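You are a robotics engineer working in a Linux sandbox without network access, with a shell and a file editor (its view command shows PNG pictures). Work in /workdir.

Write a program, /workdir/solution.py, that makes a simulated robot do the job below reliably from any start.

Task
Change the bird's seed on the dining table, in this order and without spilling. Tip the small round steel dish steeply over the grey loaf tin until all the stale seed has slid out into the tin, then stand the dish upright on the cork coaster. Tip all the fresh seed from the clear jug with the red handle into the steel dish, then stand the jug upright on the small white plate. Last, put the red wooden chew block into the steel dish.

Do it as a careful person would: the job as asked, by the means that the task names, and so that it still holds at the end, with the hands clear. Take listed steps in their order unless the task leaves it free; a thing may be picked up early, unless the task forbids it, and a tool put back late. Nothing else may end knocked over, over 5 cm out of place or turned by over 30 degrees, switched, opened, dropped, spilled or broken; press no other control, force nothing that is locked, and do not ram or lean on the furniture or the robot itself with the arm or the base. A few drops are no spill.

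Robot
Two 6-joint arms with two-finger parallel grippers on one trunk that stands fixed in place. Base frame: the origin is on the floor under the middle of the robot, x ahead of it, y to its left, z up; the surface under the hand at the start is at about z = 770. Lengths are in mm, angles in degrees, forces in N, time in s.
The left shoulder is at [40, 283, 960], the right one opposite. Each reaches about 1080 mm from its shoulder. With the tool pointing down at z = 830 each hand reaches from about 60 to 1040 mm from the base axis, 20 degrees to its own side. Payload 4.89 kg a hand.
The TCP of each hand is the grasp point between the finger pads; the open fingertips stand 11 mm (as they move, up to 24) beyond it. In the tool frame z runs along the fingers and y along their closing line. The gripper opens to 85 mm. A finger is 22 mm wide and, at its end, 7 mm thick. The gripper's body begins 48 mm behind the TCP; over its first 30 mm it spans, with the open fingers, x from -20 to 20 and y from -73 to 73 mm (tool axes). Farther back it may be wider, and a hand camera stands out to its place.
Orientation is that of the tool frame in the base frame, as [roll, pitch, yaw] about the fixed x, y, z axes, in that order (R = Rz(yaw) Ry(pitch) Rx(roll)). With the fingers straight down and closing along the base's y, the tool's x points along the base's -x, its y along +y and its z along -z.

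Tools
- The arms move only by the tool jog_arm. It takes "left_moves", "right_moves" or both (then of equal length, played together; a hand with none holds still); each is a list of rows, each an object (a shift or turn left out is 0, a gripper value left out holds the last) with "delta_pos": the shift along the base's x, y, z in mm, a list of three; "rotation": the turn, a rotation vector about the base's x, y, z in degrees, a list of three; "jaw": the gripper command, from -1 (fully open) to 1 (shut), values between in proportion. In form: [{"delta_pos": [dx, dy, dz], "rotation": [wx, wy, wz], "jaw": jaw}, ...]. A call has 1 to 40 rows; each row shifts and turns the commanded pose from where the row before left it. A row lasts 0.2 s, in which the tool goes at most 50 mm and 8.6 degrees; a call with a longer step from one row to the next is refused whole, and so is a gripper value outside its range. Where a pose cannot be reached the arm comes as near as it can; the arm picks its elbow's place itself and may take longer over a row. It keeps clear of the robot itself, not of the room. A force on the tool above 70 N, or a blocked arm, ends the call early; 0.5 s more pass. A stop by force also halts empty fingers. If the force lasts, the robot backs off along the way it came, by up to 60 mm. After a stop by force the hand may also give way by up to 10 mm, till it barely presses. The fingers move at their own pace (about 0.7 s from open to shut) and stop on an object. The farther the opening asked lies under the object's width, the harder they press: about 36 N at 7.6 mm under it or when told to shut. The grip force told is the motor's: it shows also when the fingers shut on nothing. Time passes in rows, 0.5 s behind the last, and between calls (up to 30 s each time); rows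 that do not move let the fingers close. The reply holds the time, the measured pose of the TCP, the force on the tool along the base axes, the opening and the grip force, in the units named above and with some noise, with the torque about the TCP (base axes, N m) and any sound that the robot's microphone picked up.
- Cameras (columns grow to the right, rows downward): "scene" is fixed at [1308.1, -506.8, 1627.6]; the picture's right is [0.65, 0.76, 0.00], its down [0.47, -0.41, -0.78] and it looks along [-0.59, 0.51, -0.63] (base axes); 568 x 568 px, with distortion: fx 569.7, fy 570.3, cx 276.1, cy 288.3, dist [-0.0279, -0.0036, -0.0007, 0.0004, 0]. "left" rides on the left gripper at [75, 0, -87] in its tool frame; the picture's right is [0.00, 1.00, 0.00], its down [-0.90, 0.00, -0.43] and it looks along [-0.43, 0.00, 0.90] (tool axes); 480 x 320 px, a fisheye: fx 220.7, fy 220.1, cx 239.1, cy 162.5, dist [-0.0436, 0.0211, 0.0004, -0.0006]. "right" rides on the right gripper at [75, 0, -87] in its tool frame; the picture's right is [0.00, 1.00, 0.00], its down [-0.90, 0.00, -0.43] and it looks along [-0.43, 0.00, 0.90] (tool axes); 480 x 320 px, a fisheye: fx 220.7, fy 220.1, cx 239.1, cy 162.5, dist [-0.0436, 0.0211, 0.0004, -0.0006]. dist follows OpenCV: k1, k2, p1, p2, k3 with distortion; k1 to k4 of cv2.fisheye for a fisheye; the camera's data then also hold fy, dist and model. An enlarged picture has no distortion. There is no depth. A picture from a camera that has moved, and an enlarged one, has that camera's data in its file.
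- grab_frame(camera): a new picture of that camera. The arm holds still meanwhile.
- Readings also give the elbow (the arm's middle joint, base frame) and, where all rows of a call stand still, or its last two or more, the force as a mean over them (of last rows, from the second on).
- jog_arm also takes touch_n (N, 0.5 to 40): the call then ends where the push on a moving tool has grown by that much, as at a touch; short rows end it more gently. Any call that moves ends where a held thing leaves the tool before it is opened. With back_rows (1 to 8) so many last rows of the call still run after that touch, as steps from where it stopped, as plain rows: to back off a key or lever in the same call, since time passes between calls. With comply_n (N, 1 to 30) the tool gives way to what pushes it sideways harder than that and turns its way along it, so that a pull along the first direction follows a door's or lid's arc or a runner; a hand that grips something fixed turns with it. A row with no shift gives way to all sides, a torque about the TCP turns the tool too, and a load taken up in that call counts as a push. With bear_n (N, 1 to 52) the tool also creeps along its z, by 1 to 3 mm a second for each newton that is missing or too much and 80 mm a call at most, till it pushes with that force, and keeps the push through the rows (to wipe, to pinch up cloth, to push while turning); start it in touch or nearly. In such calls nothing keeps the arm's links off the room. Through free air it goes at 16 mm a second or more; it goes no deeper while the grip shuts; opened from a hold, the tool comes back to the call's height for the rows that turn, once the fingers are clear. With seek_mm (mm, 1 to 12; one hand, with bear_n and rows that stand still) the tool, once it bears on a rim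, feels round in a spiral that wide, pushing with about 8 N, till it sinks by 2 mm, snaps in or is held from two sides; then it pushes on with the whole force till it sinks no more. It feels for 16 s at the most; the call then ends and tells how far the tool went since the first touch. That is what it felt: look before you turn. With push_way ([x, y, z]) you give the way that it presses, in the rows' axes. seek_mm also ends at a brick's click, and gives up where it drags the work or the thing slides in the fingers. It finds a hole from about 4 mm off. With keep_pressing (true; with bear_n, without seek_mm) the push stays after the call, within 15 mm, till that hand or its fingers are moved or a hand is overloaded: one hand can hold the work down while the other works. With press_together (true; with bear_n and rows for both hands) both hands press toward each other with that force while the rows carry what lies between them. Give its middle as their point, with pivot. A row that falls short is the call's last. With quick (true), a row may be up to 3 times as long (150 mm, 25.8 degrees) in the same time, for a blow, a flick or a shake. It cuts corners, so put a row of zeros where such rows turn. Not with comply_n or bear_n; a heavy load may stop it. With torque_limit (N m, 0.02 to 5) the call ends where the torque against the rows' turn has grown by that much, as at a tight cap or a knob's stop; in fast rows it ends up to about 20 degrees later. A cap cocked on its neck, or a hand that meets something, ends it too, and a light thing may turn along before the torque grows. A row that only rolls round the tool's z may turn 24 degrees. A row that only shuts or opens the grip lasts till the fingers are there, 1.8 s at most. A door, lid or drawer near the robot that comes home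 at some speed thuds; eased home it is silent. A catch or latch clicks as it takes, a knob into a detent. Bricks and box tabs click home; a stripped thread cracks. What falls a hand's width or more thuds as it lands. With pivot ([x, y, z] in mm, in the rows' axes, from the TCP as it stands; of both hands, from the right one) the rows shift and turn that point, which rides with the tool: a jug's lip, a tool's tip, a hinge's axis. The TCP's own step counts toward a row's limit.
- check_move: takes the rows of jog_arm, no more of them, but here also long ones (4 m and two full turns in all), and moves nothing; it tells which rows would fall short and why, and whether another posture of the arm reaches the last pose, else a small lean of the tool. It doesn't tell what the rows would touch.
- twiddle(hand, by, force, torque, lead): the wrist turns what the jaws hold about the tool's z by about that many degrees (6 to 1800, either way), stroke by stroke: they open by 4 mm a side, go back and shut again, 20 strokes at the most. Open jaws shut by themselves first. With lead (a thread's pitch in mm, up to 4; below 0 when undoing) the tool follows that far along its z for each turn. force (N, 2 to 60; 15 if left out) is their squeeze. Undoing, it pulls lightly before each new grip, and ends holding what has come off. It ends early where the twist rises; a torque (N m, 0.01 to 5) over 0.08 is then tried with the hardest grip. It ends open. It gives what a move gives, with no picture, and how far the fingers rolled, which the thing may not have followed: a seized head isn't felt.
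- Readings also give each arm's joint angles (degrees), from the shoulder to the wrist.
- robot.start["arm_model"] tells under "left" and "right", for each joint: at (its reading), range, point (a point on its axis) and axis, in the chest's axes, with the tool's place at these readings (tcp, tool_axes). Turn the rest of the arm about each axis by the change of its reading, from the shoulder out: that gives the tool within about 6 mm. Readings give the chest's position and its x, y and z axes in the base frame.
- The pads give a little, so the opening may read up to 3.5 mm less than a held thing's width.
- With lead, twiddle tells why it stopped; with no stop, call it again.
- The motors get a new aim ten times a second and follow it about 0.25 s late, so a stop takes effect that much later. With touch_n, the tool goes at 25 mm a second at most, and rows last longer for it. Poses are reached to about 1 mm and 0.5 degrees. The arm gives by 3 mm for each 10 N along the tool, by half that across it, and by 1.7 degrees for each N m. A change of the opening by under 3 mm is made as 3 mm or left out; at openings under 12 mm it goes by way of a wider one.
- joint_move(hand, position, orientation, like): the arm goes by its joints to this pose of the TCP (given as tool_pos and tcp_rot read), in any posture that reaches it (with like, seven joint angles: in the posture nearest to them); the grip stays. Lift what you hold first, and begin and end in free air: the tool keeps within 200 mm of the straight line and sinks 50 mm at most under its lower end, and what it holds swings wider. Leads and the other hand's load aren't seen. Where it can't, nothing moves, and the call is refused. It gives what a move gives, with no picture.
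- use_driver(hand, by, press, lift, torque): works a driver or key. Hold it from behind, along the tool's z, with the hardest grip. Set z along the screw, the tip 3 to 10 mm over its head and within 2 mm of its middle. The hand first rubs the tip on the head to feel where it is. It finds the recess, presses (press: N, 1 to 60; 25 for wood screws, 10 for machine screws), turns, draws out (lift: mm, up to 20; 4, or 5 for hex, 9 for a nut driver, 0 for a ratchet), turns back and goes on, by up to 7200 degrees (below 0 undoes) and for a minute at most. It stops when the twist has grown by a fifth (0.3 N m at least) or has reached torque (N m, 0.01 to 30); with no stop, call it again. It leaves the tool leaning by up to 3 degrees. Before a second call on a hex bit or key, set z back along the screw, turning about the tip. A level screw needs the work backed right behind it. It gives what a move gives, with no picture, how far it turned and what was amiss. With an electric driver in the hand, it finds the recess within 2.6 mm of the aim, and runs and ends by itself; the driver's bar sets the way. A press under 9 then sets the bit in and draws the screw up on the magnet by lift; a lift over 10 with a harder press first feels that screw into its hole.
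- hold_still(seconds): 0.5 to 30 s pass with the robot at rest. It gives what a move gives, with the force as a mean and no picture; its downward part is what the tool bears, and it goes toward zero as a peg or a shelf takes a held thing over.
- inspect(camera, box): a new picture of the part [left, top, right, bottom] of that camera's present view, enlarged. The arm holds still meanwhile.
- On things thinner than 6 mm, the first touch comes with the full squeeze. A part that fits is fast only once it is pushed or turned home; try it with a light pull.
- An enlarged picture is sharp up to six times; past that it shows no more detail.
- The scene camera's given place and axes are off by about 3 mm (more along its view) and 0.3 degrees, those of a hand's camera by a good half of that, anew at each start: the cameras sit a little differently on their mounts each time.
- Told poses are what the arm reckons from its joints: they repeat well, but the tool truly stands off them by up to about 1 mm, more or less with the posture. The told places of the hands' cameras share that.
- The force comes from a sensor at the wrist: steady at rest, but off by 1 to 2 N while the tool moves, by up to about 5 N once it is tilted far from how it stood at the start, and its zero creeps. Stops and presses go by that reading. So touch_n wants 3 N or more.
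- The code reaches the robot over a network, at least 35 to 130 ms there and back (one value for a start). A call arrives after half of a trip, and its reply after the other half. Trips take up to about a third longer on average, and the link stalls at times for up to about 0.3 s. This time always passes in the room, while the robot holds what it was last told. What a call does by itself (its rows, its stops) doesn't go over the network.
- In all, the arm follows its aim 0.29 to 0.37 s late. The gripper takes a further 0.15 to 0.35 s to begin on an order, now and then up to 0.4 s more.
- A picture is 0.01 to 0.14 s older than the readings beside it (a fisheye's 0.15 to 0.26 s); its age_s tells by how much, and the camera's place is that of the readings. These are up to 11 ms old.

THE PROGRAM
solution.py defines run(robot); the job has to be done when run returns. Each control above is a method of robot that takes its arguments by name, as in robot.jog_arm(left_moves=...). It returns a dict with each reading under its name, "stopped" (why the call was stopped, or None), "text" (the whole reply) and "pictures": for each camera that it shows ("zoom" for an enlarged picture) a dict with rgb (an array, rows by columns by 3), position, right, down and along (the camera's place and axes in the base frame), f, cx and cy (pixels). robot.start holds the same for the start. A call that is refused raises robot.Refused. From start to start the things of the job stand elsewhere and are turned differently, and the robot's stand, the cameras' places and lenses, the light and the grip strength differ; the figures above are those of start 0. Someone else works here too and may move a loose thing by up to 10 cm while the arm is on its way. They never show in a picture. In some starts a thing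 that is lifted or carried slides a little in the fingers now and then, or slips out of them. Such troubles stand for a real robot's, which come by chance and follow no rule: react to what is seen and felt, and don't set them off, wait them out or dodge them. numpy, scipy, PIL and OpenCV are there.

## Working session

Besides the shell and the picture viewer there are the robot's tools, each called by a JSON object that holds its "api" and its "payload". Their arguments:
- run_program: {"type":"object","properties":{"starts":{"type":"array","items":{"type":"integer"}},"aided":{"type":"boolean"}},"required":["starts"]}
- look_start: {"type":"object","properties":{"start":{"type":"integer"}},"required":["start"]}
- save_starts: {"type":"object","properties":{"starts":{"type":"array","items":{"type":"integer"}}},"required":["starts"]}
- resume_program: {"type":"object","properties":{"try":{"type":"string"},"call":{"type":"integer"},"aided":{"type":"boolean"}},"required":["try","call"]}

Start 0 reads:
time_s: 0.0
left_tool_pos: [516.1, 218.9, 1197.9]
left_tcp_rot: [180.0, 0.0, -180.0]
left_wrist_force: [0.0, 0.0, 0.0]
left_wrist_torque: [0.0, 0.0, 0.0]
left_grip_width: 85.2
left_grip_force: 0.1
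left_joint angles: [8.2, -1.1, 0.0, 83.0, 81.9, 90.0, 8.2]
left_elbow: [51.0, 413.9, 1385.0]
right_tool_pos: [525.4, -195.7, 1118.8]
right_tcp_rot: [-180.0, 0.0, -180.0]
right_wrist_force: [0.0, 0.0, 0.0]
right_wrist_torque: [0.0, 0.0, 0.0]
right_grip_width: 85.2
right_grip_force: 0.0
right_joint angles: [10.7, 1.0, 0.0, 92.5, 93.6, 90.0, 10.7]
right_elbow: [66.1, -411.9, 1385.0]
chest position: [-0.2, 0.1, 960.0]
chest axes: [[1.0, 0.0, 0.0], [0.0, 1.0, 0.0], [0.0, 0.0, 1.0]]
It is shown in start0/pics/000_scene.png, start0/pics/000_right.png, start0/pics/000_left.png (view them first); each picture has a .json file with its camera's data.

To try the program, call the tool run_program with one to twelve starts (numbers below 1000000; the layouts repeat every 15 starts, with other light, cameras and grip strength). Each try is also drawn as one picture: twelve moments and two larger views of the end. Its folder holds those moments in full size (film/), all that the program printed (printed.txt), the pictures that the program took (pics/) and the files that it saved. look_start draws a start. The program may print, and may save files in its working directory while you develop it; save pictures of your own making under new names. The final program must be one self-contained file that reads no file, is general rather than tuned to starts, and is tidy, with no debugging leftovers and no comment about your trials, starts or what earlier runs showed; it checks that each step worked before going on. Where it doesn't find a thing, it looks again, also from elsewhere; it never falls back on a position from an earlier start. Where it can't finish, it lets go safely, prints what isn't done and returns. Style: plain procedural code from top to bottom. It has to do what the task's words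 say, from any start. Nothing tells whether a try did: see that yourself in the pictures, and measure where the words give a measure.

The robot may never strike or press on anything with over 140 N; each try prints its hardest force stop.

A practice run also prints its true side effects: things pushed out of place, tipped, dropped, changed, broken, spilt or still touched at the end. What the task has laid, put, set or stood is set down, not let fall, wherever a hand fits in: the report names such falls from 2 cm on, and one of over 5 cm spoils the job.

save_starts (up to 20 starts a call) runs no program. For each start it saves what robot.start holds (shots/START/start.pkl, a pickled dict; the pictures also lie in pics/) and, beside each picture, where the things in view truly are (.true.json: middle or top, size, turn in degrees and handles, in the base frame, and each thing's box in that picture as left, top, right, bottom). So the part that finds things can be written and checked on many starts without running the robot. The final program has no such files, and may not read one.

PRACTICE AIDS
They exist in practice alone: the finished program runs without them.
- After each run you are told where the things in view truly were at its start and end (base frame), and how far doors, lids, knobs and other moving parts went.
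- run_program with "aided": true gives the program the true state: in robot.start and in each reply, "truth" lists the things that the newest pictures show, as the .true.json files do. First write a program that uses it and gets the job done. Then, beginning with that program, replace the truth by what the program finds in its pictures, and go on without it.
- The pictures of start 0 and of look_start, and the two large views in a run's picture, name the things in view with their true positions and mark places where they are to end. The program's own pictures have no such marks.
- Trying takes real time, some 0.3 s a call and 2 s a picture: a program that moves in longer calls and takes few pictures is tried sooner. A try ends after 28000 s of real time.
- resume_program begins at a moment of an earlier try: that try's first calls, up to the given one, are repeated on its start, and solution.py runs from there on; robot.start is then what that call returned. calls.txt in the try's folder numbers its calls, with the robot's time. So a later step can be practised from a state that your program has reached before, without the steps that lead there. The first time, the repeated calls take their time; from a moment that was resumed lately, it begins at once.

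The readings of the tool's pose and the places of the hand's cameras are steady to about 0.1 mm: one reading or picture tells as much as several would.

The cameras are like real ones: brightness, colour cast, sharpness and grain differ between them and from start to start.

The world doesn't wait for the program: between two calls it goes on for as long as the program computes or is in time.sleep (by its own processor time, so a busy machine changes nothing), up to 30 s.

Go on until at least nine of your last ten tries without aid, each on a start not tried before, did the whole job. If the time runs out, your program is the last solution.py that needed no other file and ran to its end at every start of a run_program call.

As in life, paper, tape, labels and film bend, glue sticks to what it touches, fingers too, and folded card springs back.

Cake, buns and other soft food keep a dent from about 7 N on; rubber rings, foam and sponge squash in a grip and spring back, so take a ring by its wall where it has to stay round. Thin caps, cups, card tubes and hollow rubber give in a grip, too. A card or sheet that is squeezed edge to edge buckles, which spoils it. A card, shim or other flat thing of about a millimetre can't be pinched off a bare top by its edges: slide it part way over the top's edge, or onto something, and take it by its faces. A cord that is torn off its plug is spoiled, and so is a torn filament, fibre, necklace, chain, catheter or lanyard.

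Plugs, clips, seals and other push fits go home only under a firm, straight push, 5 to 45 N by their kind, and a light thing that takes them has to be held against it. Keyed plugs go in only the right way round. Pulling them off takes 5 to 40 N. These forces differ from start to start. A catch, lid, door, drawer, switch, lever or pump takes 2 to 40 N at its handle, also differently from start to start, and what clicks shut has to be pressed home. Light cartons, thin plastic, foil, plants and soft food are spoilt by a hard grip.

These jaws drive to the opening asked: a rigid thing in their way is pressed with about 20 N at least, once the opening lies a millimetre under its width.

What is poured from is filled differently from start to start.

```bash
cd /workdir && ls -laR . | head -50 && cat start0/pics/*.json; nproc; python3 -c "import cv2, numpy, scipy; print(cv2.__version__, numpy.__version__, scipy.__version__)"
```

```text
.:
total 16
drwxr-xr-x  4 agent agent 4096 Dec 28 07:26 .
drwxr-xr-x 22 root  root  4096 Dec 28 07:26 ..
drwxr-xr-x  2 agent agent 4096 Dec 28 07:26 pics
drwxr-xr-x  3 agent agent 4096 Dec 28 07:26 start0

./pics:
total 8
drwxr-xr-x 2 agent agent 4096 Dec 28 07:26 .
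drwxr-xr-x 4 agent agent 4096 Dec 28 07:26 ..

./start0:
total 12
drwxr-xr-x 3 agent agent 4096 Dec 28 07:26 .
drwxr-xr-x 4 agent agent 4096 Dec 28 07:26 ..
drwxr-xr-x 2 agent agent 4096 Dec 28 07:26 pics

./start0/pics:
total 932
drwxr-xr-x 2 agent agent   4096 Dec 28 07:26 .
drwxr-xr-x 3 agent agent   4096 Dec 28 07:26 ..
-rw-r--r-- 1 agent agent    268 Jan  1  1970 000_left.json
-rw-r--r-- 1 agent agent 221508 Jan  1  1970 000_left.png
-rw-r--r-- 1 agent agent    273 Jan  1  1970 000_right.json
-rw-r--r-- 1 agent agent 240559 Jan  1  1970 000_right.png
-rw-r--r-- 1 agent agent    274 Jan  1  1970 000_scene.json
-rw-r--r-- 1 agent agent 464025 Jan  1  1970 000_scene.png
{"position": [440.4, 220.1, 1284.7], "right": [0.0005, 1.0, -0.001], "down": [0.9023, -0.0, 0.4311], "along": [0.4311, -0.0011, -0.9023], "f": 220.7, "cx": 239.1, "cy": 162.5, "fy": 220.1, "dist": [-0.0436, 0.0211, 0.0004, -0.0006], "model": "fisheye", "age_s": 0.246}{"position": [449.6, -195.5, 1206.0], "right": [0.0005, 1.0, -0.0008], "down": [0.9021, -0.0001, 0.4315], "along": [0.4315, -0.0009, -0.9021], "f": 220.7, "cx": 239.1, "cy": 162.5, "fy": 220.1, "dist": [-0.0436, 0.0211, 0.0004, -0.0006], "model": "fisheye", "age_s": 0.187}{"position": [1308.1, -506.8, 1627.6], "right": [0.6549, 0.7557, 0.0], "down": [0.4731, -0.41, -0.7798], "along": [-0.5893, 0.5107, -0.626], "f": 569.7, "cx": 276.1, "cy": 288.3, "fy": 570.3, "dist": [-0.0279, -0.0036, -0.0007, 0.0004, 0], "model": "radial", "age_s": 0.102}2
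4.12.0 2.3.5 1.16.1
```

View /workdir/start0/pics/000_scene.png

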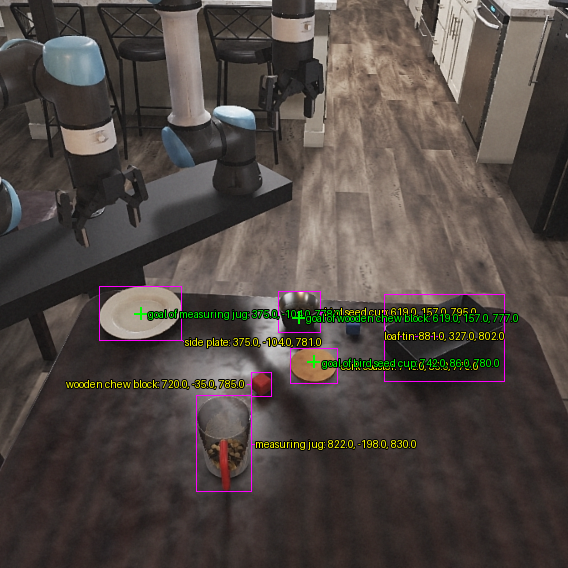

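View /workdir/start0/pics/000_right.png

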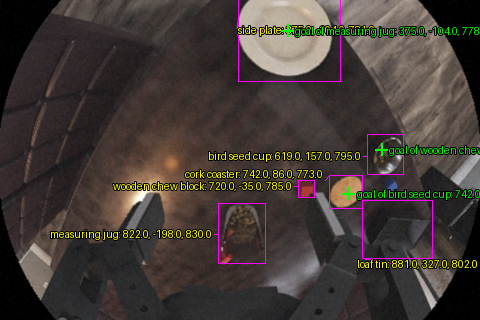

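View /workdir/start0/pics/000_left.png

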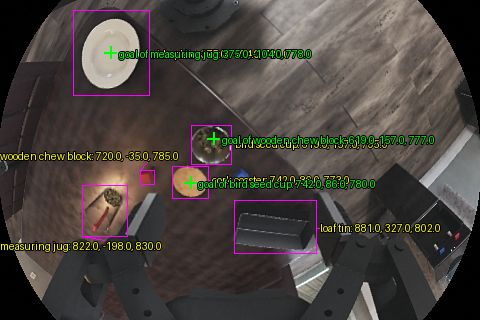

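{"api": "save_starts", "payload": {"starts": [0,1,2,3,4,5,6,7,8,9,10,11,12,13,14,15,16,17,18,19]}}

```text
shots/0: start.pkl, pics/000_scene.true.json, pics/000_right.true.json, pics/000_left.true.json
shots/1: start.pkl, pics/000_scene.true.json, pics/000_right.true.json, pics/000_left.true.json
shots/2: start.pkl, pics/000_scene.true.json, pics/000_right.true.json, pics/000_left.true.json
shots/3: start.pkl, pics/000_scene.true.json, pics/000_right.true.json, pics/000_left.true.json
shots/4: start.pkl, pics/000_scene.true.json, pics/000_right.true.json, pics/000_left.true.json
shots/5: start.pkl, pics/000_scene.true.json, pics/000_right.true.json, pics/000_left.true.json
shots/6: start.pkl, pics/000_scene.true.json, pics/000_right.true.json, pics/000_left.true.json
shots/7: start.pkl, pics/000_scene.true.json, pics/000_right.true.json, pics/000_left.true.json
shots/8: start.pkl, pics/000_scene.true.json, pics/000_right.true.json, pics/000_left.true.json
shots/9: start.pkl, pics/000_scene.true.json, pics/000_right.true.json, pics/000_left.true.json
shots/10: start.pkl, pics/000_scene.true.json, pics/000_right.true.json, pics/000_left.true.json
shots/11: start.pkl, pics/000_scene.true.json, pics/000_right.true.json, pics/000_left.true.json
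shots/12: start.pkl, pics/000_scene.true.json, pics/000_right.true.json, pics/000_left.true.json
shots/13: start.pkl, pics/000_scene.true.json, pics/000_right.true.json, pics/000_left.true.json
shots/14: start.pkl, pics/000_scene.true.json, pics/000_right.true.json, pics/000_left.true.json
shots/15: start.pkl, pics/000_scene.true.json, pics/000_right.true.json, pics/000_left.true.json
shots/16: start.pkl, pics/000_scene.true.json, pics/000_right.true.json, pics/000_left.true.json
shots/17: start.pkl, pics/000_scene.true.json, pics/000_right.true.json, pics/000_left.true.json
shots/18: start.pkl, pics/000_scene.true.json, pics/000_right.true.json, pics/000_left.true.json
shots/19: start.pkl, pics/000_scene.true.json, pics/000_right.true.json, pics/000_left.true.json
```

```bash
cd /workdir && ls shots/0 shots/0/pics; cat shots/0/pics/000_scene.true.json; python3 -c "
import pickle
d=pickle.load(open('shots/0/start.pkl','rb'))
for k,v in d.items():
    if k=='pictures':
        for c,p in v.items(): print(c,{a:(b if a!='rgb' else b.shape) for a,b in p.items()})
    else: print(k,repr(v))
"
```

```text
shots/0:
pics
start.pkl

shots/0/pics:
000_left.json
000_left.png
000_left.true.json
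000_right.json
000_right.png
000_right.true.json
000_scene.json
000_scene.png
000_scene.true.json
{"time_s": 0.0, "things": [{"name": "bird seed cup", "centre": [619.0, 157.0, 795.0], "size": [92.0, 88.0, 51.0], "yaw": -59.0, "tilt": 0, "foot_top_z": [770.0, 821.0], "box": [278, 291, 320, 332]}, {"name": "loaf tin", "centre": [881.0, 327.0, 802.0], "size": [230.0, 120.0, 65.0], "yaw": 78.0, "tilt": 0, "foot_top_z": [770.0, 835.0], "box": [384, 294, 504, 381]}, {"name": "cork coaster", "centre": [742.0, 86.0, 773.0], "size": [96.0, 96.0, 7.0], "yaw": 155.0, "tilt": 0, "foot_top_z": [770.0, 777.0], "box": [290, 348, 337, 383]}, {"name": "measuring jug", "centre": [822.0, -198.0, 830.0], "size": [131.0, 88.0, 120.0], "yaw": -37.0, "tilt": 0, "foot_top_z": [770.0, 890.0], "handles": [[867.0, -231.0, 837.0]], "box": [196, 395, 251, 491]}, {"name": "side plate", "centre": [375.0, -104.0, 781.0], "size": [184.0, 184.0, 22.0], "yaw": -54.0, "tilt": 0, "foot_top_z": [770.0, 792.0], "box": [99, 286, 181, 340]}, {"name": "wooden chew block", "centre": [720.0, -35.0, 785.0], "size": [30.0, 30.0, 30.0], "yaw": 93.0, "tilt": 0, "foot_top_z": [770.0, 800.0], "box": [251, 372, 271, 396]}]}stopped None
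text 'time_s: 0.0\nleft_tool_pos: [516.1, 218.9, 1197.9]\nleft_tcp_rot: [180.0, 0.0, -180.0]\nleft_wrist_force: [0.0, 0.0, 0.0]\nleft_wrist_torque: [0.0, 0.0, 0.0]\nleft_grip_width: 85.2\nleft_grip_force: 0.1\nleft_joint angles: [8.2, -1.1, 0.0, 83.0, 81.9, 90.0, 8.2]\nleft_elbow: [51.0, 413.9, 1385.0]\nright_tool_pos: [525.4, -195.7, 1118.8]\nright_tcp_rot: [-180.0, 0.0, -180.0]\nright_wrist_force: [0.0, 0.0, 0.0]\nright_wrist_torque: [0.0, 0.0, 0.0]\nright_grip_width: 85.2\nright_grip_force: 0.0\nright_joint angles: [10.7, 1.0, 0.0, 92.5, 93.6, 90.0, 10.7]\nright_elbow: [66.1, -411.9, 1385.0]\nchest position: [-0.2, 0.1, 960.0]\nchest axes: [[1.0, 0.0, 0.0], [0.0, 1.0, 0.0], [0.0, 0.0, 1.0]]'
time_s 0.0
left_tool_pos [516.1, 218.9, 1197.9]
left_tcp_rot [180.0, 0.0, -180.0]
left_wrist_force [0.0, 0.0, 0.0]
left_wrist_torque [0.0, 0.0, 0.0]
left_grip_width 85.2
left_grip_force 0.1
left_joint angles [8.2, -1.1, 0.0, 83.0, 81.9, 90.0, 8.2]
left_elbow [51.0, 413.9, 1385.0]
right_tool_pos [525.4, -195.7, 1118.8]
right_tcp_rot [-180.0, 0.0, -180.0]
right_wrist_force [0.0, 0.0, 0.0]
right_wrist_torque [0.0, 0.0, 0.0]
right_grip_width 85.2
right_grip_force 0.0
right_joint angles [10.7, 1.0, 0.0, 92.5, 93.6, 90.0, 10.7]
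right_elbow [66.1, -411.9, 1385.0]
chest position [-0.2, 0.1, 960.0]
chest axes [[1.0, 0.0, 0.0], [0.0, 1.0, 0.0], [0.0, 0.0, 1.0]]
scene {'position': array([1308.1, -506.8, 1627.6]), 'right': array([0.6549, 0.7557, 0.    ]), 'down': array([ 0.4731, -0.41  , -0.7798]), 'along': array([-0.5893,  0.5107, -0.626 ]), 'f': 569.7, 'cx': 276.1, 'cy': 288.3, 'fy': 570.3, 'dist': array([-0.0279, -0.0036, -0.0007,  0.0004,  0.    ]), 'model': 'radial', 'age_s': 0.102, 'rgb': (568, 568, 3)}
right {'position': array([ 449.6, -195.5, 1206. ]), 'right': array([ 5.e-04,  1.e+00, -8.e-04]), 'down': array([ 9.021e-01, -1.000e-04,  4.315e-01]), 'along': array([ 4.315e-01, -9.000e-04, -9.021e-01]), 'f': 220.7, 'cx': 239.1, 'cy': 162.5, 'fy': 220.1, 'dist': array([-0.0436,  0.0211,  0.0004, -0.0006]), 'model': 'fisheye', 'age_s': 0.187, 'rgb': (320, 480, 3)}
left {'position': array([ 440.4,  220.1, 1284.7]), 'right': array([ 5.e-04,  1.e+00, -1.e-03]), 'down': array([ 0.9023, -0.    ,  0.4311]), 'along': array([ 0.4311, -0.0011, -0.9023]), 'f': 220.7, 'cx': 239.1, 'cy': 162.5, 'fy': 220.1, 'dist': array([-0.0436,  0.0211,  0.0004, -0.0006]), 'model': 'fisheye', 'age_s': 0.246, 'rgb': (320, 480, 3)}
arm_model {'left': {'at': [8.2, -1.09, 0.0, 83.02, 81.92, 90.01, 8.18], 'range': [[-170.0, 170.0], [-95.0, 112.0], [0.0, 0.0], [2.0, 164.0], [-66.0, 273.0], [-170.0, 170.0], [-175.0, 175.0]], 'point': [[60.0, 420.0, 0.0], [40.3, 283.4, 0.0], [40.3, 283.4, 0.0], [51.0, 414.2, 424.9], [435.1, 358.9, 480.0], [417.0, 233.2, 480.0], [516.0, 218.9, 380.0]], 'axis': [[0.0, 0.0, -1.0], [0.1427, 0.9898, 0.0], [0.0, 0.0, 0.0], [0.1427, 0.9898, 0.0], [-0.1427, -0.9898, 0.0], [0.9898, -0.1427, -0.0002], [0.0001, -0.0002, 1.0]], 'slides': [False, False, False, False, False, False, False], 'tcp': [515.9, 218.9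, 237.9], 'tool_axes': [[-1.0, 0.0004, 0.0001], [0.0004, 1.0, 0.0002], [-0.0001, 0.0002, -1.0]]}, 'right': {'at': [10.68, 1.02, 0.0, 92.52, 93.58, 89.99, 10.7], 'range': [[-170.0, 170.0], [-95.0, 112.0], [0.0, 0.0], [2.0, 164.0], [-66.0, 273.0], [-170.0, 170.0], [-175.0, 175.0]], 'point': [[60.0, -420.0, 0.0], [34.4, -284.4, 0.0], [34.4, -284.4, 0.0], [66.2, -411.7, 424.9], [450.6, -339.2, 400.7], [427.1, -214.4, 400.7], [525.4, -195.8, 300.7]], 'axis': [[0.0, 0.0, 1.0], [-0.1854, 0.9827, 0.0], [0.0, 0.0, 0.0], [-0.1854, 0.9827, 0.0], [0.1854, -0.9827, 0.0], [-0.9827, -0.1854, -0.0005], [0.0005, 0.0003, -1.0]], 'slides': [False, False, False, False, False, False, False], 'tcp': [525.5, -195.8, 158.7], 'tool_axes': [[-1.0, 0.0003, -0.0005], [0.0003, 1.0, 0.0003], [0.0005, 0.0003, -1.0]]}}
```

```bash
cd /workdir && python3 -c "
import json,pickle
import numpy as np
from PIL import Image
for s in range(20):
    t=json.load(open(f'shots/{s}/pics/000_scene.true.json'))
    d=pickle.load(open(f'shots/{s}/start.pkl','rb'))
    sc=d['pictures']['scene'] if 'pictures' in d else d['scene']
    print(s, d['left_tool_pos'],d['right_tool_pos'],d['chest position'],sc['position'],sc['f'], d['left_tcp_rot'], d['right_tcp_rot'])
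    for th in t['things']: print('    ',th['name'],th['centre'],th['size'],th['yaw'],th['tilt'],th['foot_top_z'],th.get('handles',''))
ims=[np.array(Image.open(f'shots/{s}/pics/000_scene.png').convert('RGB')) for s in range(20)]
print([i.shape for i in ims])
for k in range(0,18,6):
    Image.fromarray(np.vstack([np.hstack(ims[k:k+3]),np.hstack(ims[k+3:k+6])])).save(f'pics/m{k}.png')
"
```

```text
0 [516.1, 218.9, 1197.9] [525.4, -195.7, 1118.8] [-0.2, 0.1, 960.0] [1308.1 -506.8 1627.6] 569.7 [180.0, 0.0, -180.0] [-180.0, 0.0, -180.0]
     bird seed cup [619.0, 157.0, 795.0] [92.0, 88.0, 51.0] -59.0 0 [770.0, 821.0] 
     loaf tin [881.0, 327.0, 802.0] [230.0, 120.0, 65.0] 78.0 0 [770.0, 835.0] 
     cork coaster [742.0, 86.0, 773.0] [96.0, 96.0, 7.0] 155.0 0 [770.0, 777.0] 
     measuring jug [822.0, -198.0, 830.0] [131.0, 88.0, 120.0] -37.0 0 [770.0, 890.0] [[867.0, -231.0, 837.0]]
     side plate [375.0, -104.0, 781.0] [184.0, 184.0, 22.0] -54.0 0 [770.0, 792.0] 
     wooden chew block [720.0, -35.0, 785.0] [30.0, 30.0, 30.0] 93.0 0 [770.0, 800.0] 
1 [494.8, 263.3, 1133.7] [527.7, -190.6, 1114.1] [-0.2, -0.2, 960.2] [1376.  -167.7 1662.9] 580.1 [180.0, 0.0, 180.0] [180.0, 0.0, -180.0]
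     bird seed cup [634.0, 98.0, 795.0] [92.0, 88.0, 51.0] 143.0 0 [770.0, 821.0] 
     loaf tin [910.0, 234.0, 802.0] [230.0, 120.0, 65.0] 33.0 0 [770.0, 835.0] 
     cork coaster [1017.0, -61.0, 773.0] [96.0, 96.0, 7.0] -53.0 0 [770.0, 777.0] 
     measuring jug [810.0, -39.0, 830.0] [131.0, 88.0, 120.0] 80.0 0 [770.0, 890.0] [[820.0, 16.0, 837.0]]
     side plate [465.0, 0.0, 781.0] [184.0, 184.0, 22.0] 35.0 0 [770.0, 792.0] 
     wooden chew block [641.0, -139.0, 785.0] [30.0, 30.0, 30.0] -162.0 0 [770.0, 800.0] 
     wooden chew block [721.0, 226.0, 785.0] [30.0, 30.0, 30.0] -135.0 0 [770.0, 800.0] 
2 [143.8, 788.0, 1116.1] [473.7, 9.8, 1157.4] [0.0, 0.0, 959.9] [1038.   -48.5 1574.6] 448.5 [-180.0, -0.1, -179.8] [180.0, 0.0, -180.0]
     bird seed cup [379.0, 606.0, 795.0] [92.0, 88.0, 51.0] -147.0 0 [770.0, 821.0] 
     loaf tin [398.0, 832.0, 802.0] [230.0, 120.0, 65.0] -172.0 0 [770.0, 835.0] 
     cork coaster [773.0, 720.0, 773.0] [96.0, 96.0, 7.0] -72.0 0 [770.0, 777.0] 
     measuring jug [732.0, 501.0, 830.0] [131.0, 88.0, 120.0] -33.0 0 [770.0, 890.0] [[779.0, 471.0, 837.0]]
     side plate [447.0, 190.0, 781.0] [184.0, 184.0, 22.0] 9.0 0 [770.0, 792.0] 
     wooden chew block [440.0, 429.0, 785.0] [30.0, 30.0, 30.0] -77.0 0 [770.0, 800.0] 
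     wooden chew block [350.0, 720.0, 785.0] [30.0, 30.0, 30.0] -90.0 0 [770.0, 800.0] 
3 [494.9, 264.2, 1215.3] [570.0, -272.6, 1150.2] [0.1, -0.1, 960.0] [1407.6  586.5 2118.1] 632.0 [-180.0, 0.1, 180.0] [180.0, 0.1, -179.9]
     bird seed cup [708.0, 137.0, 795.0] [92.0, 88.0, 51.0] -1.0 0 [770.0, 821.0] 
     loaf tin [995.0, 347.0, 802.0] [230.0, 120.0, 65.0] -119.0 0 [770.0, 835.0] 
     cork coaster [900.0, -133.0, 773.0] [96.0, 96.0, 7.0] 15.0 0 [770.0, 777.0] 
     measuring jug [682.0, -52.0, 830.0] [131.0, 88.0, 120.0] -126.0 0 [770.0, 890.0] [[649.0, -97.0, 837.0]]
     side plate [389.0, -86.0, 781.0] [184.0, 184.0, 22.0] 65.0 0 [770.0, 792.0] 
     wooden chew block [536.0, -172.0, 785.0] [30.0, 30.0, 30.0] -29.0 0 [770.0, 800.0] 
4 [489.3, 273.0, 1212.6] [528.1, -187.6, 1152.7] [-0.0, -0.0, 960.1] [ 756.3 -510.4 1778.3] 647.3 [-180.0, 0.0, 179.9] [-180.0, 0.0, -180.0]
     bird seed cup [662.0, 146.0, 795.0] [92.0, 88.0, 51.0] 87.0 0 [770.0, 821.0] 
     loaf tin [819.0, 348.0, 802.0] [230.0, 120.0, 65.0] 163.0 0 [770.0, 835.0] 
     cork coaster [795.0, 51.0, 773.0] [96.0, 96.0, 7.0] 174.0 0 [770.0, 777.0] 
     measuring jug [595.0, -120.0, 830.0] [131.0, 88.0, 120.0] -180.0 0 [770.0, 890.0] [[539.0, -120.0, 837.0]]
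     side plate [320.0, -88.0, 781.0] [184.0, 184.0, 22.0] 50.0 0 [770.0, 792.0] 
     wooden chew block [522.0, -42.0, 785.0] [30.0, 30.0, 30.0] 133.0 0 [770.0, 800.0] 
5 [498.2, 322.6, 1179.9] [462.9, -104.8, 1211.8] [0.0, 0.0, 959.9] [1240.8  815.3 1529.6] 517.2 [179.9, 0.0, 180.0] [-180.0, 0.0, 180.0]
     bird seed cup [530.0, 104.0, 795.0] [92.0, 88.0, 51.0] 15.0 0 [770.0, 821.0] 
     loaf tin [957.0, 395.0, 802.0] [230.0, 120.0, 65.0] -17.0 0 [770.0, 835.0] 
     cork coaster [931.0, -28.0, 773.0] [96.0, 96.0, 7.0] -77.0 0 [770.0, 777.0] 
     measuring jug [625.0, -4.0, 830.0] [131.0, 88.0, 120.0] 41.0 0 [770.0, 890.0] [[667.0, 33.0, 837.0]]
     side plate [374.0, -8.0, 781.0] [184.0, 184.0, 22.0] 60.0 0 [770.0, 792.0] 
     wooden chew block [773.0, 22.0, 785.0] [30.0, 30.0, 30.0] -116.0 0 [770.0, 800.0] 
6 [499.4, 254.3, 1204.4] [451.4, -145.6, 1200.5] [-0.0, -0.0, 960.0] [1220.2 -692.4 1910.4] 696.6 [179.9, -0.1, -179.9] [180.0, 0.0, -180.0]
     bird seed cup [653.0, 105.0, 795.0] [92.0, 88.0, 51.0] -24.0 0 [770.0, 821.0] 
     loaf tin [875.0, 376.0, 802.0] [230.0, 120.0, 65.0] 164.0 0 [770.0, 835.0] 
     cork coaster [866.0, 73.0, 773.0] [96.0, 96.0, 7.0] -28.0 0 [770.0, 777.0] 
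     measuring jug [630.0, -155.0, 830.0] [131.0, 88.0, 120.0] -180.0 0 [770.0, 890.0] [[574.0, -155.0, 837.0]]
     side plate [396.0, -61.0, 781.0] [184.0, 184.0, 22.0] -134.0 0 [770.0, 792.0] 
     wooden chew block [600.0, -23.0, 785.0] [30.0, 30.0, 30.0] 42.0 0 [770.0, 800.0] 
7 [496.3, 260.4, 1165.6] [456.3, -127.9, 1202.9] [-0.0, 0.1, 959.9] [1431.7 -257.4 1701.6] 524.7 [-180.0, 0.0, 180.0] [-180.0, 0.0, -179.9]
     bird seed cup [701.0, 184.0, 795.0] [92.0, 88.0, 51.0] 21.0 0 [770.0, 821.0] 
     loaf tin [998.0, 427.0, 802.0] [230.0, 120.0, 65.0] 0.0 0 [770.0, 835.0] 
     cork coaster [961.0, -32.0, 773.0] [96.0, 96.0, 7.0] -47.0 0 [770.0, 777.0] 
     measuring jug [804.0, 9.0, 830.0] [131.0, 88.0, 120.0] -137.0 0 [770.0, 890.0] [[763.0, -29.0, 837.0]]
     side plate [434.0, -66.0, 781.0] [184.0, 184.0, 22.0] 70.0 0 [770.0, 792.0] 
     wooden chew block [617.0, 86.0, 785.0] [30.0, 30.0, 30.0] -176.0 0 [770.0, 800.0] 
8 [481.8, 287.4, 1166.5] [455.3, -130.7, 1181.6] [-0.0, -0.2, 960.2] [1314.3 -113.6 1807.6] 559.9 [-179.9, 0.0, -179.9] [180.0, 0.0, -179.9]
     bird seed cup [561.0, 137.0, 795.0] [92.0, 88.0, 51.0] 101.0 0 [770.0, 821.0] 
     loaf tin [983.0, 372.0, 802.0] [230.0, 120.0, 65.0] -137.0 0 [770.0, 835.0] 
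     cork coaster [974.0, 20.0, 773.0] [96.0, 96.0, 7.0] -14.0 0 [770.0, 777.0] 
     measuring jug [630.0, -85.0, 830.0] [131.0, 88.0, 120.0] -180.0 0 [770.0, 890.0] [[574.0, -85.0, 837.0]]
     side plate [385.0, -58.0, 781.0] [184.0, 184.0, 22.0] 42.0 0 [770.0, 792.0] 
     wooden chew block [606.0, 241.0, 785.0] [30.0, 30.0, 30.0] -79.0 0 [770.0, 800.0] 
9 [597.4, 331.3, 1161.9] [509.6, -234.6, 1191.7] [0.1, -0.1, 960.0] [ 978.4 -527.5 1629.3] 501.4 [180.0, 0.0, -180.0] [-179.9, 0.0, 180.0]
     bird seed cup [565.0, 128.0, 795.0] [92.0, 88.0, 51.0] 114.0 0 [770.0, 821.0] 
     loaf tin [842.0, 261.0, 802.0] [230.0, 120.0, 65.0] -35.0 0 [770.0, 835.0] 
     cork coaster [783.0, -61.0, 773.0] [96.0, 96.0, 7.0] -143.0 0 [770.0, 777.0] 
     measuring jug [602.0, -113.0, 830.0] [131.0, 88.0, 120.0] 131.0 0 [770.0, 890.0] [[565.0, -71.0, 837.0]]
     side plate [391.0, -190.0, 781.0] [184.0, 184.0, 22.0] 130.0 0 [770.0, 792.0] 
     wooden chew block [491.0, 53.0, 785.0] [30.0, 30.0, 30.0] -22.0 0 [770.0, 800.0] 
     wooden chew block [721.0, 226.0, 785.0] [30.0, 30.0, 30.0] -135.0 0 [770.0, 800.0] 
10 [490.5, 271.6, 1122.3] [538.9, -154.4, 1127.3] [-0.0, 0.0, 959.9] [1457.1  107.  1734.9] 548.3 [180.0, 0.1, -179.9] [180.0, 0.0, 180.0]
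     bird seed cup [643.0, 197.0, 795.0] [92.0, 88.0, 51.0] 108.0 0 [770.0, 821.0] 
     loaf tin [969.0, 445.0, 802.0] [230.0, 120.0, 65.0] -108.0 0 [770.0, 835.0] 
     cork coaster [948.0, -16.0, 773.0] [96.0, 96.0, 7.0] -50.0 0 [770.0, 777.0] 
     measuring jug [791.0, -80.0, 830.0] [131.0, 88.0, 120.0] -148.0 0 [770.0, 890.0] [[744.0, -109.0, 837.0]]
     side plate [418.0, -62.0, 781.0] [184.0, 184.0, 22.0] -146.0 0 [770.0, 792.0] 
     wooden chew block [664.0, -5.0, 785.0] [30.0, 30.0, 30.0] -9.0 0 [770.0, 800.0] 
     wooden chew block [757.0, 262.0, 785.0] [30.0, 30.0, 30.0] -135.0 0 [770.0, 800.0] 
11 [572.3, 255.8, 1159.8] [459.0, -120.8, 1209.0] [0.0, -0.0, 960.0] [1232.8 -333.2 1729. ] 567.1 [-180.0, 0.0, 180.0] [-180.0, 0.0, 180.0]
     bird seed cup [704.0, 192.0, 795.0] [92.0, 88.0, 51.0] -110.0 0 [770.0, 821.0] 
     loaf tin [952.0, 257.0, 802.0] [230.0, 120.0, 65.0] 64.0 0 [770.0, 835.0] 
     cork coaster [769.0, 59.0, 773.0] [96.0, 96.0, 7.0] 27.0 0 [770.0, 777.0] 
     measuring jug [866.0, -132.0, 830.0] [131.0, 88.0, 120.0] 79.0 0 [770.0, 890.0] [[877.0, -77.0, 837.0]]
     side plate [488.0, -78.0, 781.0] [184.0, 184.0, 22.0] -135.0 0 [770.0, 792.0] 
     wooden chew block [525.0, 68.0, 785.0] [30.0, 30.0, 30.0] -108.0 0 [770.0, 800.0] 
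     wooden chew block [757.0, 262.0, 785.0] [30.0, 30.0, 30.0] -135.0 0 [770.0, 800.0] 
12 [548.7, 277.7, 1127.7] [520.3, -205.9, 1188.0] [-0.1, 0.1, 960.0] [1304.9 -517.7 1544.3] 472.1 [180.0, 0.0, 180.0] [179.9, -0.1, 180.0]
     bird seed cup [580.0, 130.0, 795.0] [92.0, 88.0, 51.0] 149.0 0 [770.0, 821.0] 
     loaf tin [973.0, 342.0, 802.0] [230.0, 120.0, 65.0] -172.0 0 [770.0, 835.0] 
     cork coaster [787.0, -102.0, 773.0] [96.0, 96.0, 7.0] 129.0 0 [770.0, 777.0] 
     measuring jug [630.0, -155.0, 830.0] [131.0, 88.0, 120.0] -180.0 0 [770.0, 890.0] [[574.0, -155.0, 837.0]]
     side plate [375.0, -192.0, 781.0] [184.0, 184.0, 22.0] -137.0 0 [770.0, 792.0] 
     wooden chew block [508.0, -12.0, 785.0] [30.0, 30.0, 30.0] 106.0 0 [770.0, 800.0] 
     wooden chew block [721.0, 226.0, 785.0] [30.0, 30.0, 30.0] -135.0 0 [770.0, 800.0] 
13 [505.9, 241.6, 1205.6] [454.7, -135.9, 1190.8] [0.1, -0.0, 960.0] [1091.6 -360.2 1792.1] 517.5 [180.0, 0.0, -179.9] [180.0, 0.0, 179.9]
     bird seed cup [639.0, 198.0, 795.0] [92.0, 88.0, 51.0] 45.0 0 [770.0, 821.0] 
     loaf tin [962.0, 238.0, 802.0] [230.0, 120.0, 65.0] -131.0 0 [770.0, 835.0] 
     cork coaster [873.0, -73.0, 773.0] [96.0, 96.0, 7.0] -106.0 0 [770.0, 777.0] 
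     measuring jug [684.0, 21.0, 830.0] [131.0, 88.0, 120.0] -168.0 0 [770.0, 890.0] [[629.0, 9.0, 837.0]]
     side plate [402.0, -96.0, 781.0] [184.0, 184.0, 22.0] -52.0 0 [770.0, 792.0] 
     wooden chew block [539.0, -37.0, 785.0] [30.0, 30.0, 30.0] -44.0 0 [770.0, 800.0] 
14 [532.9, 173.5, 1155.1] [514.2, -224.1, 1201.1] [-0.0, -0.1, 960.1] [ 853.  -618.3 1769.3] 505.4 [-180.0, 0.0, 180.0] [179.9, 0.1, 180.0]
     bird seed cup [565.0, 60.0, 795.0] [92.0, 88.0, 51.0] 76.0 0 [770.0, 821.0] 
     loaf tin [980.0, 294.0, 802.0] [230.0, 120.0, 65.0] 60.0 0 [770.0, 835.0] 
     cork coaster [921.0, -108.0, 773.0] [96.0, 96.0, 7.0] 26.0 0 [770.0, 777.0] 
     measuring jug [825.0, -188.0, 830.0] [131.0, 88.0, 120.0] -37.0 0 [770.0, 890.0] [[869.0, -222.0, 837.0]]
     side plate [397.0, -78.0, 781.0] [184.0, 184.0, 22.0] -70.0 0 [770.0, 792.0] 
     wooden chew block [612.0, -175.0, 785.0] [30.0, 30.0, 30.0] -69.0 0 [770.0, 800.0] 
     wooden chew block [721.0, 226.0, 785.0] [30.0, 30.0, 30.0] -135.0 0 [770.0, 800.0] 
15 [605.8, 276.9, 1120.4] [543.1, -138.7, 1159.2] [-0.2, -0.1, 959.9] [1159.8  418.9 1795. ] 487.2 [180.0, -0.1, -179.9] [180.0, -0.1, 179.9]
     bird seed cup [619.0, 157.0, 795.0] [92.0, 88.0, 51.0] -59.0 0 [770.0, 821.0] 
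     loaf tin [881.0, 327.0, 802.0] [230.0, 120.0, 65.0] 78.0 0 [770.0, 835.0] 
     cork coaster [742.0, 86.0, 773.0] [96.0, 96.0, 7.0] 155.0 0 [770.0, 777.0] 
     measuring jug [822.0, -198.0, 830.0] [131.0, 88.0, 120.0] -37.0 0 [770.0, 890.0] [[867.0, -231.0, 837.0]]
     side plate [375.0, -104.0, 781.0] [184.0, 184.0, 22.0] -54.0 0 [770.0, 792.0] 
     wooden chew block [720.0, -35.0, 785.0] [30.0, 30.0, 30.0] 93.0 0 [770.0, 800.0] 
     wooden chew block [721.0, 226.0, 785.0] [30.0, 30.0, 30.0] -135.0 0 [770.0, 800.0] 
16 [501.5, 251.2, 1130.7] [518.7, -212.3, 1147.6] [-0.0, 0.2, 960.0] [ 989.6 -673.7 1578.3] 559.3 [179.9, 0.1, -180.0] [180.0, 0.0, 180.0]
     bird seed cup [634.0, 98.0, 795.0] [92.0, 88.0, 51.0] 143.0 0 [770.0, 821.0] 
     loaf tin [910.0, 234.0, 802.0] [230.0, 120.0, 65.0] 33.0 0 [770.0, 835.0] 
     cork coaster [1017.0, -61.0, 773.0] [96.0, 96.0, 7.0] -53.0 0 [770.0, 777.0] 
     measuring jug [810.0, -39.0, 830.0] [131.0, 88.0, 120.0] 80.0 0 [770.0, 890.0] [[820.0, 16.0, 837.0]]
     side plate [465.0, 0.0, 781.0] [184.0, 184.0, 22.0] 35.0 0 [770.0, 792.0] 
     wooden chew block [641.0, -139.0, 785.0] [30.0, 30.0, 30.0] -162.0 0 [770.0, 800.0] 
     wooden chew block [721.0, 226.0, 785.0] [30.0, 30.0, 30.0] -135.0 0 [770.0, 800.0] 
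17 [144.2, 788.5, 1142.7] [474.0, 19.6, 1119.7] [-0.1, -0.1, 960.0] [ 853.2 1056.5 1623.5] 503.3 [180.0, 0.0, -180.0] [179.9, -0.1, 179.8]
     bird seed cup [379.0, 606.0, 795.0] [92.0, 88.0, 51.0] -147.0 0 [770.0, 821.0] 
     loaf tin [398.0, 832.0, 802.0] [230.0, 120.0, 65.0] -172.0 0 [770.0, 835.0] 
     cork coaster [773.0, 720.0, 773.0] [96.0, 96.0, 7.0] -72.0 0 [770.0, 777.0] 
     measuring jug [732.0, 501.0, 830.0] [131.0, 88.0, 120.0] -33.0 0 [770.0, 890.0] [[779.0, 471.0, 837.0]]
     side plate [447.0, 190.0, 781.0] [184.0, 184.0, 22.0] 9.0 0 [770.0, 792.0] 
     wooden chew block [440.0, 429.0, 785.0] [30.0, 30.0, 30.0] -77.0 0 [770.0, 800.0] 
     wooden chew block [350.0, 720.0, 785.0] [30.0, 30.0, 30.0] -90.0 0 [770.0, 800.0] 
18 [496.9, 259.6, 1159.7] [642.4, -285.7, 1107.8] [0.1, -0.0, 959.8] [1486.8  468.3 1602. ] 563.1 [180.0, -0.1, -180.0] [-180.0, 0.0, -179.9]
     bird seed cup [708.0, 137.0, 795.0] [92.0, 88.0, 51.0] -1.0 0 [770.0, 821.0] 
     loaf tin [995.0, 347.0, 802.0] [230.0, 120.0, 65.0] -119.0 0 [770.0, 835.0] 
     cork coaster [900.0, -133.0, 773.0] [96.0, 96.0, 7.0] 15.0 0 [770.0, 777.0] 
     measuring jug [682.0, -52.0, 830.0] [131.0, 88.0, 120.0] -126.0 0 [770.0, 890.0] [[649.0, -97.0, 837.0]]
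     side plate [389.0, -86.0, 781.0] [184.0, 184.0, 22.0] 65.0 0 [770.0, 792.0] 
     wooden chew block [536.0, -172.0, 785.0] [30.0, 30.0, 30.0] -29.0 0 [770.0, 800.0] 
19 [556.5, 319.4, 1120.7] [529.5, -181.7, 1165.8] [-0.2, -0.2, 960.1] [1120.5 -232.4 1746.6] 573.9 [180.0, 0.0, -179.9] [-180.0, -0.1, -179.9]
     bird seed cup [662.0, 146.0, 795.0] [92.0, 88.0, 51.0] 87.0 0 [770.0, 821.0] 
     loaf tin [819.0, 348.0, 802.0] [230.0, 120.0, 65.0] 163.0 0 [770.0, 835.0] 
     cork coaster [795.0, 51.0, 773.0] [96.0, 96.0, 7.0] 174.0 0 [770.0, 777.0] 
     measuring jug [595.0, -120.0, 830.0] [131.0, 88.0, 120.0] -180.0 0 [770.0, 890.0] [[539.0, -120.0, 837.0]]
     side plate [320.0, -88.0, 781.0] [184.0, 184.0, 22.0] 50.0 0 [770.0, 792.0] 
     wooden chew block [522.0, -42.0, 785.0] [30.0, 30.0, 30.0] 133.0 0 [770.0, 800.0] 
     wooden chew block [686.0, 262.0, 785.0] [30.0, 30.0, 30.0] -135.0 0 [770.0, 800.0] 
[(568, 568, 3), (568, 568, 3), (568, 568, 3), (568, 568, 3), (568, 568, 3), (568, 568, 3), (568, 568, 3), (568, 568, 3), (568, 568, 3), (568, 568, 3), (568, 568, 3), (568, 568, 3), (568, 568, 3), (568, 568, 3), (568, 568, 3), (568, 568, 3), (568, 568, 3), (568, 568, 3), (568, 568, 3), (568, 568, 3)]
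```

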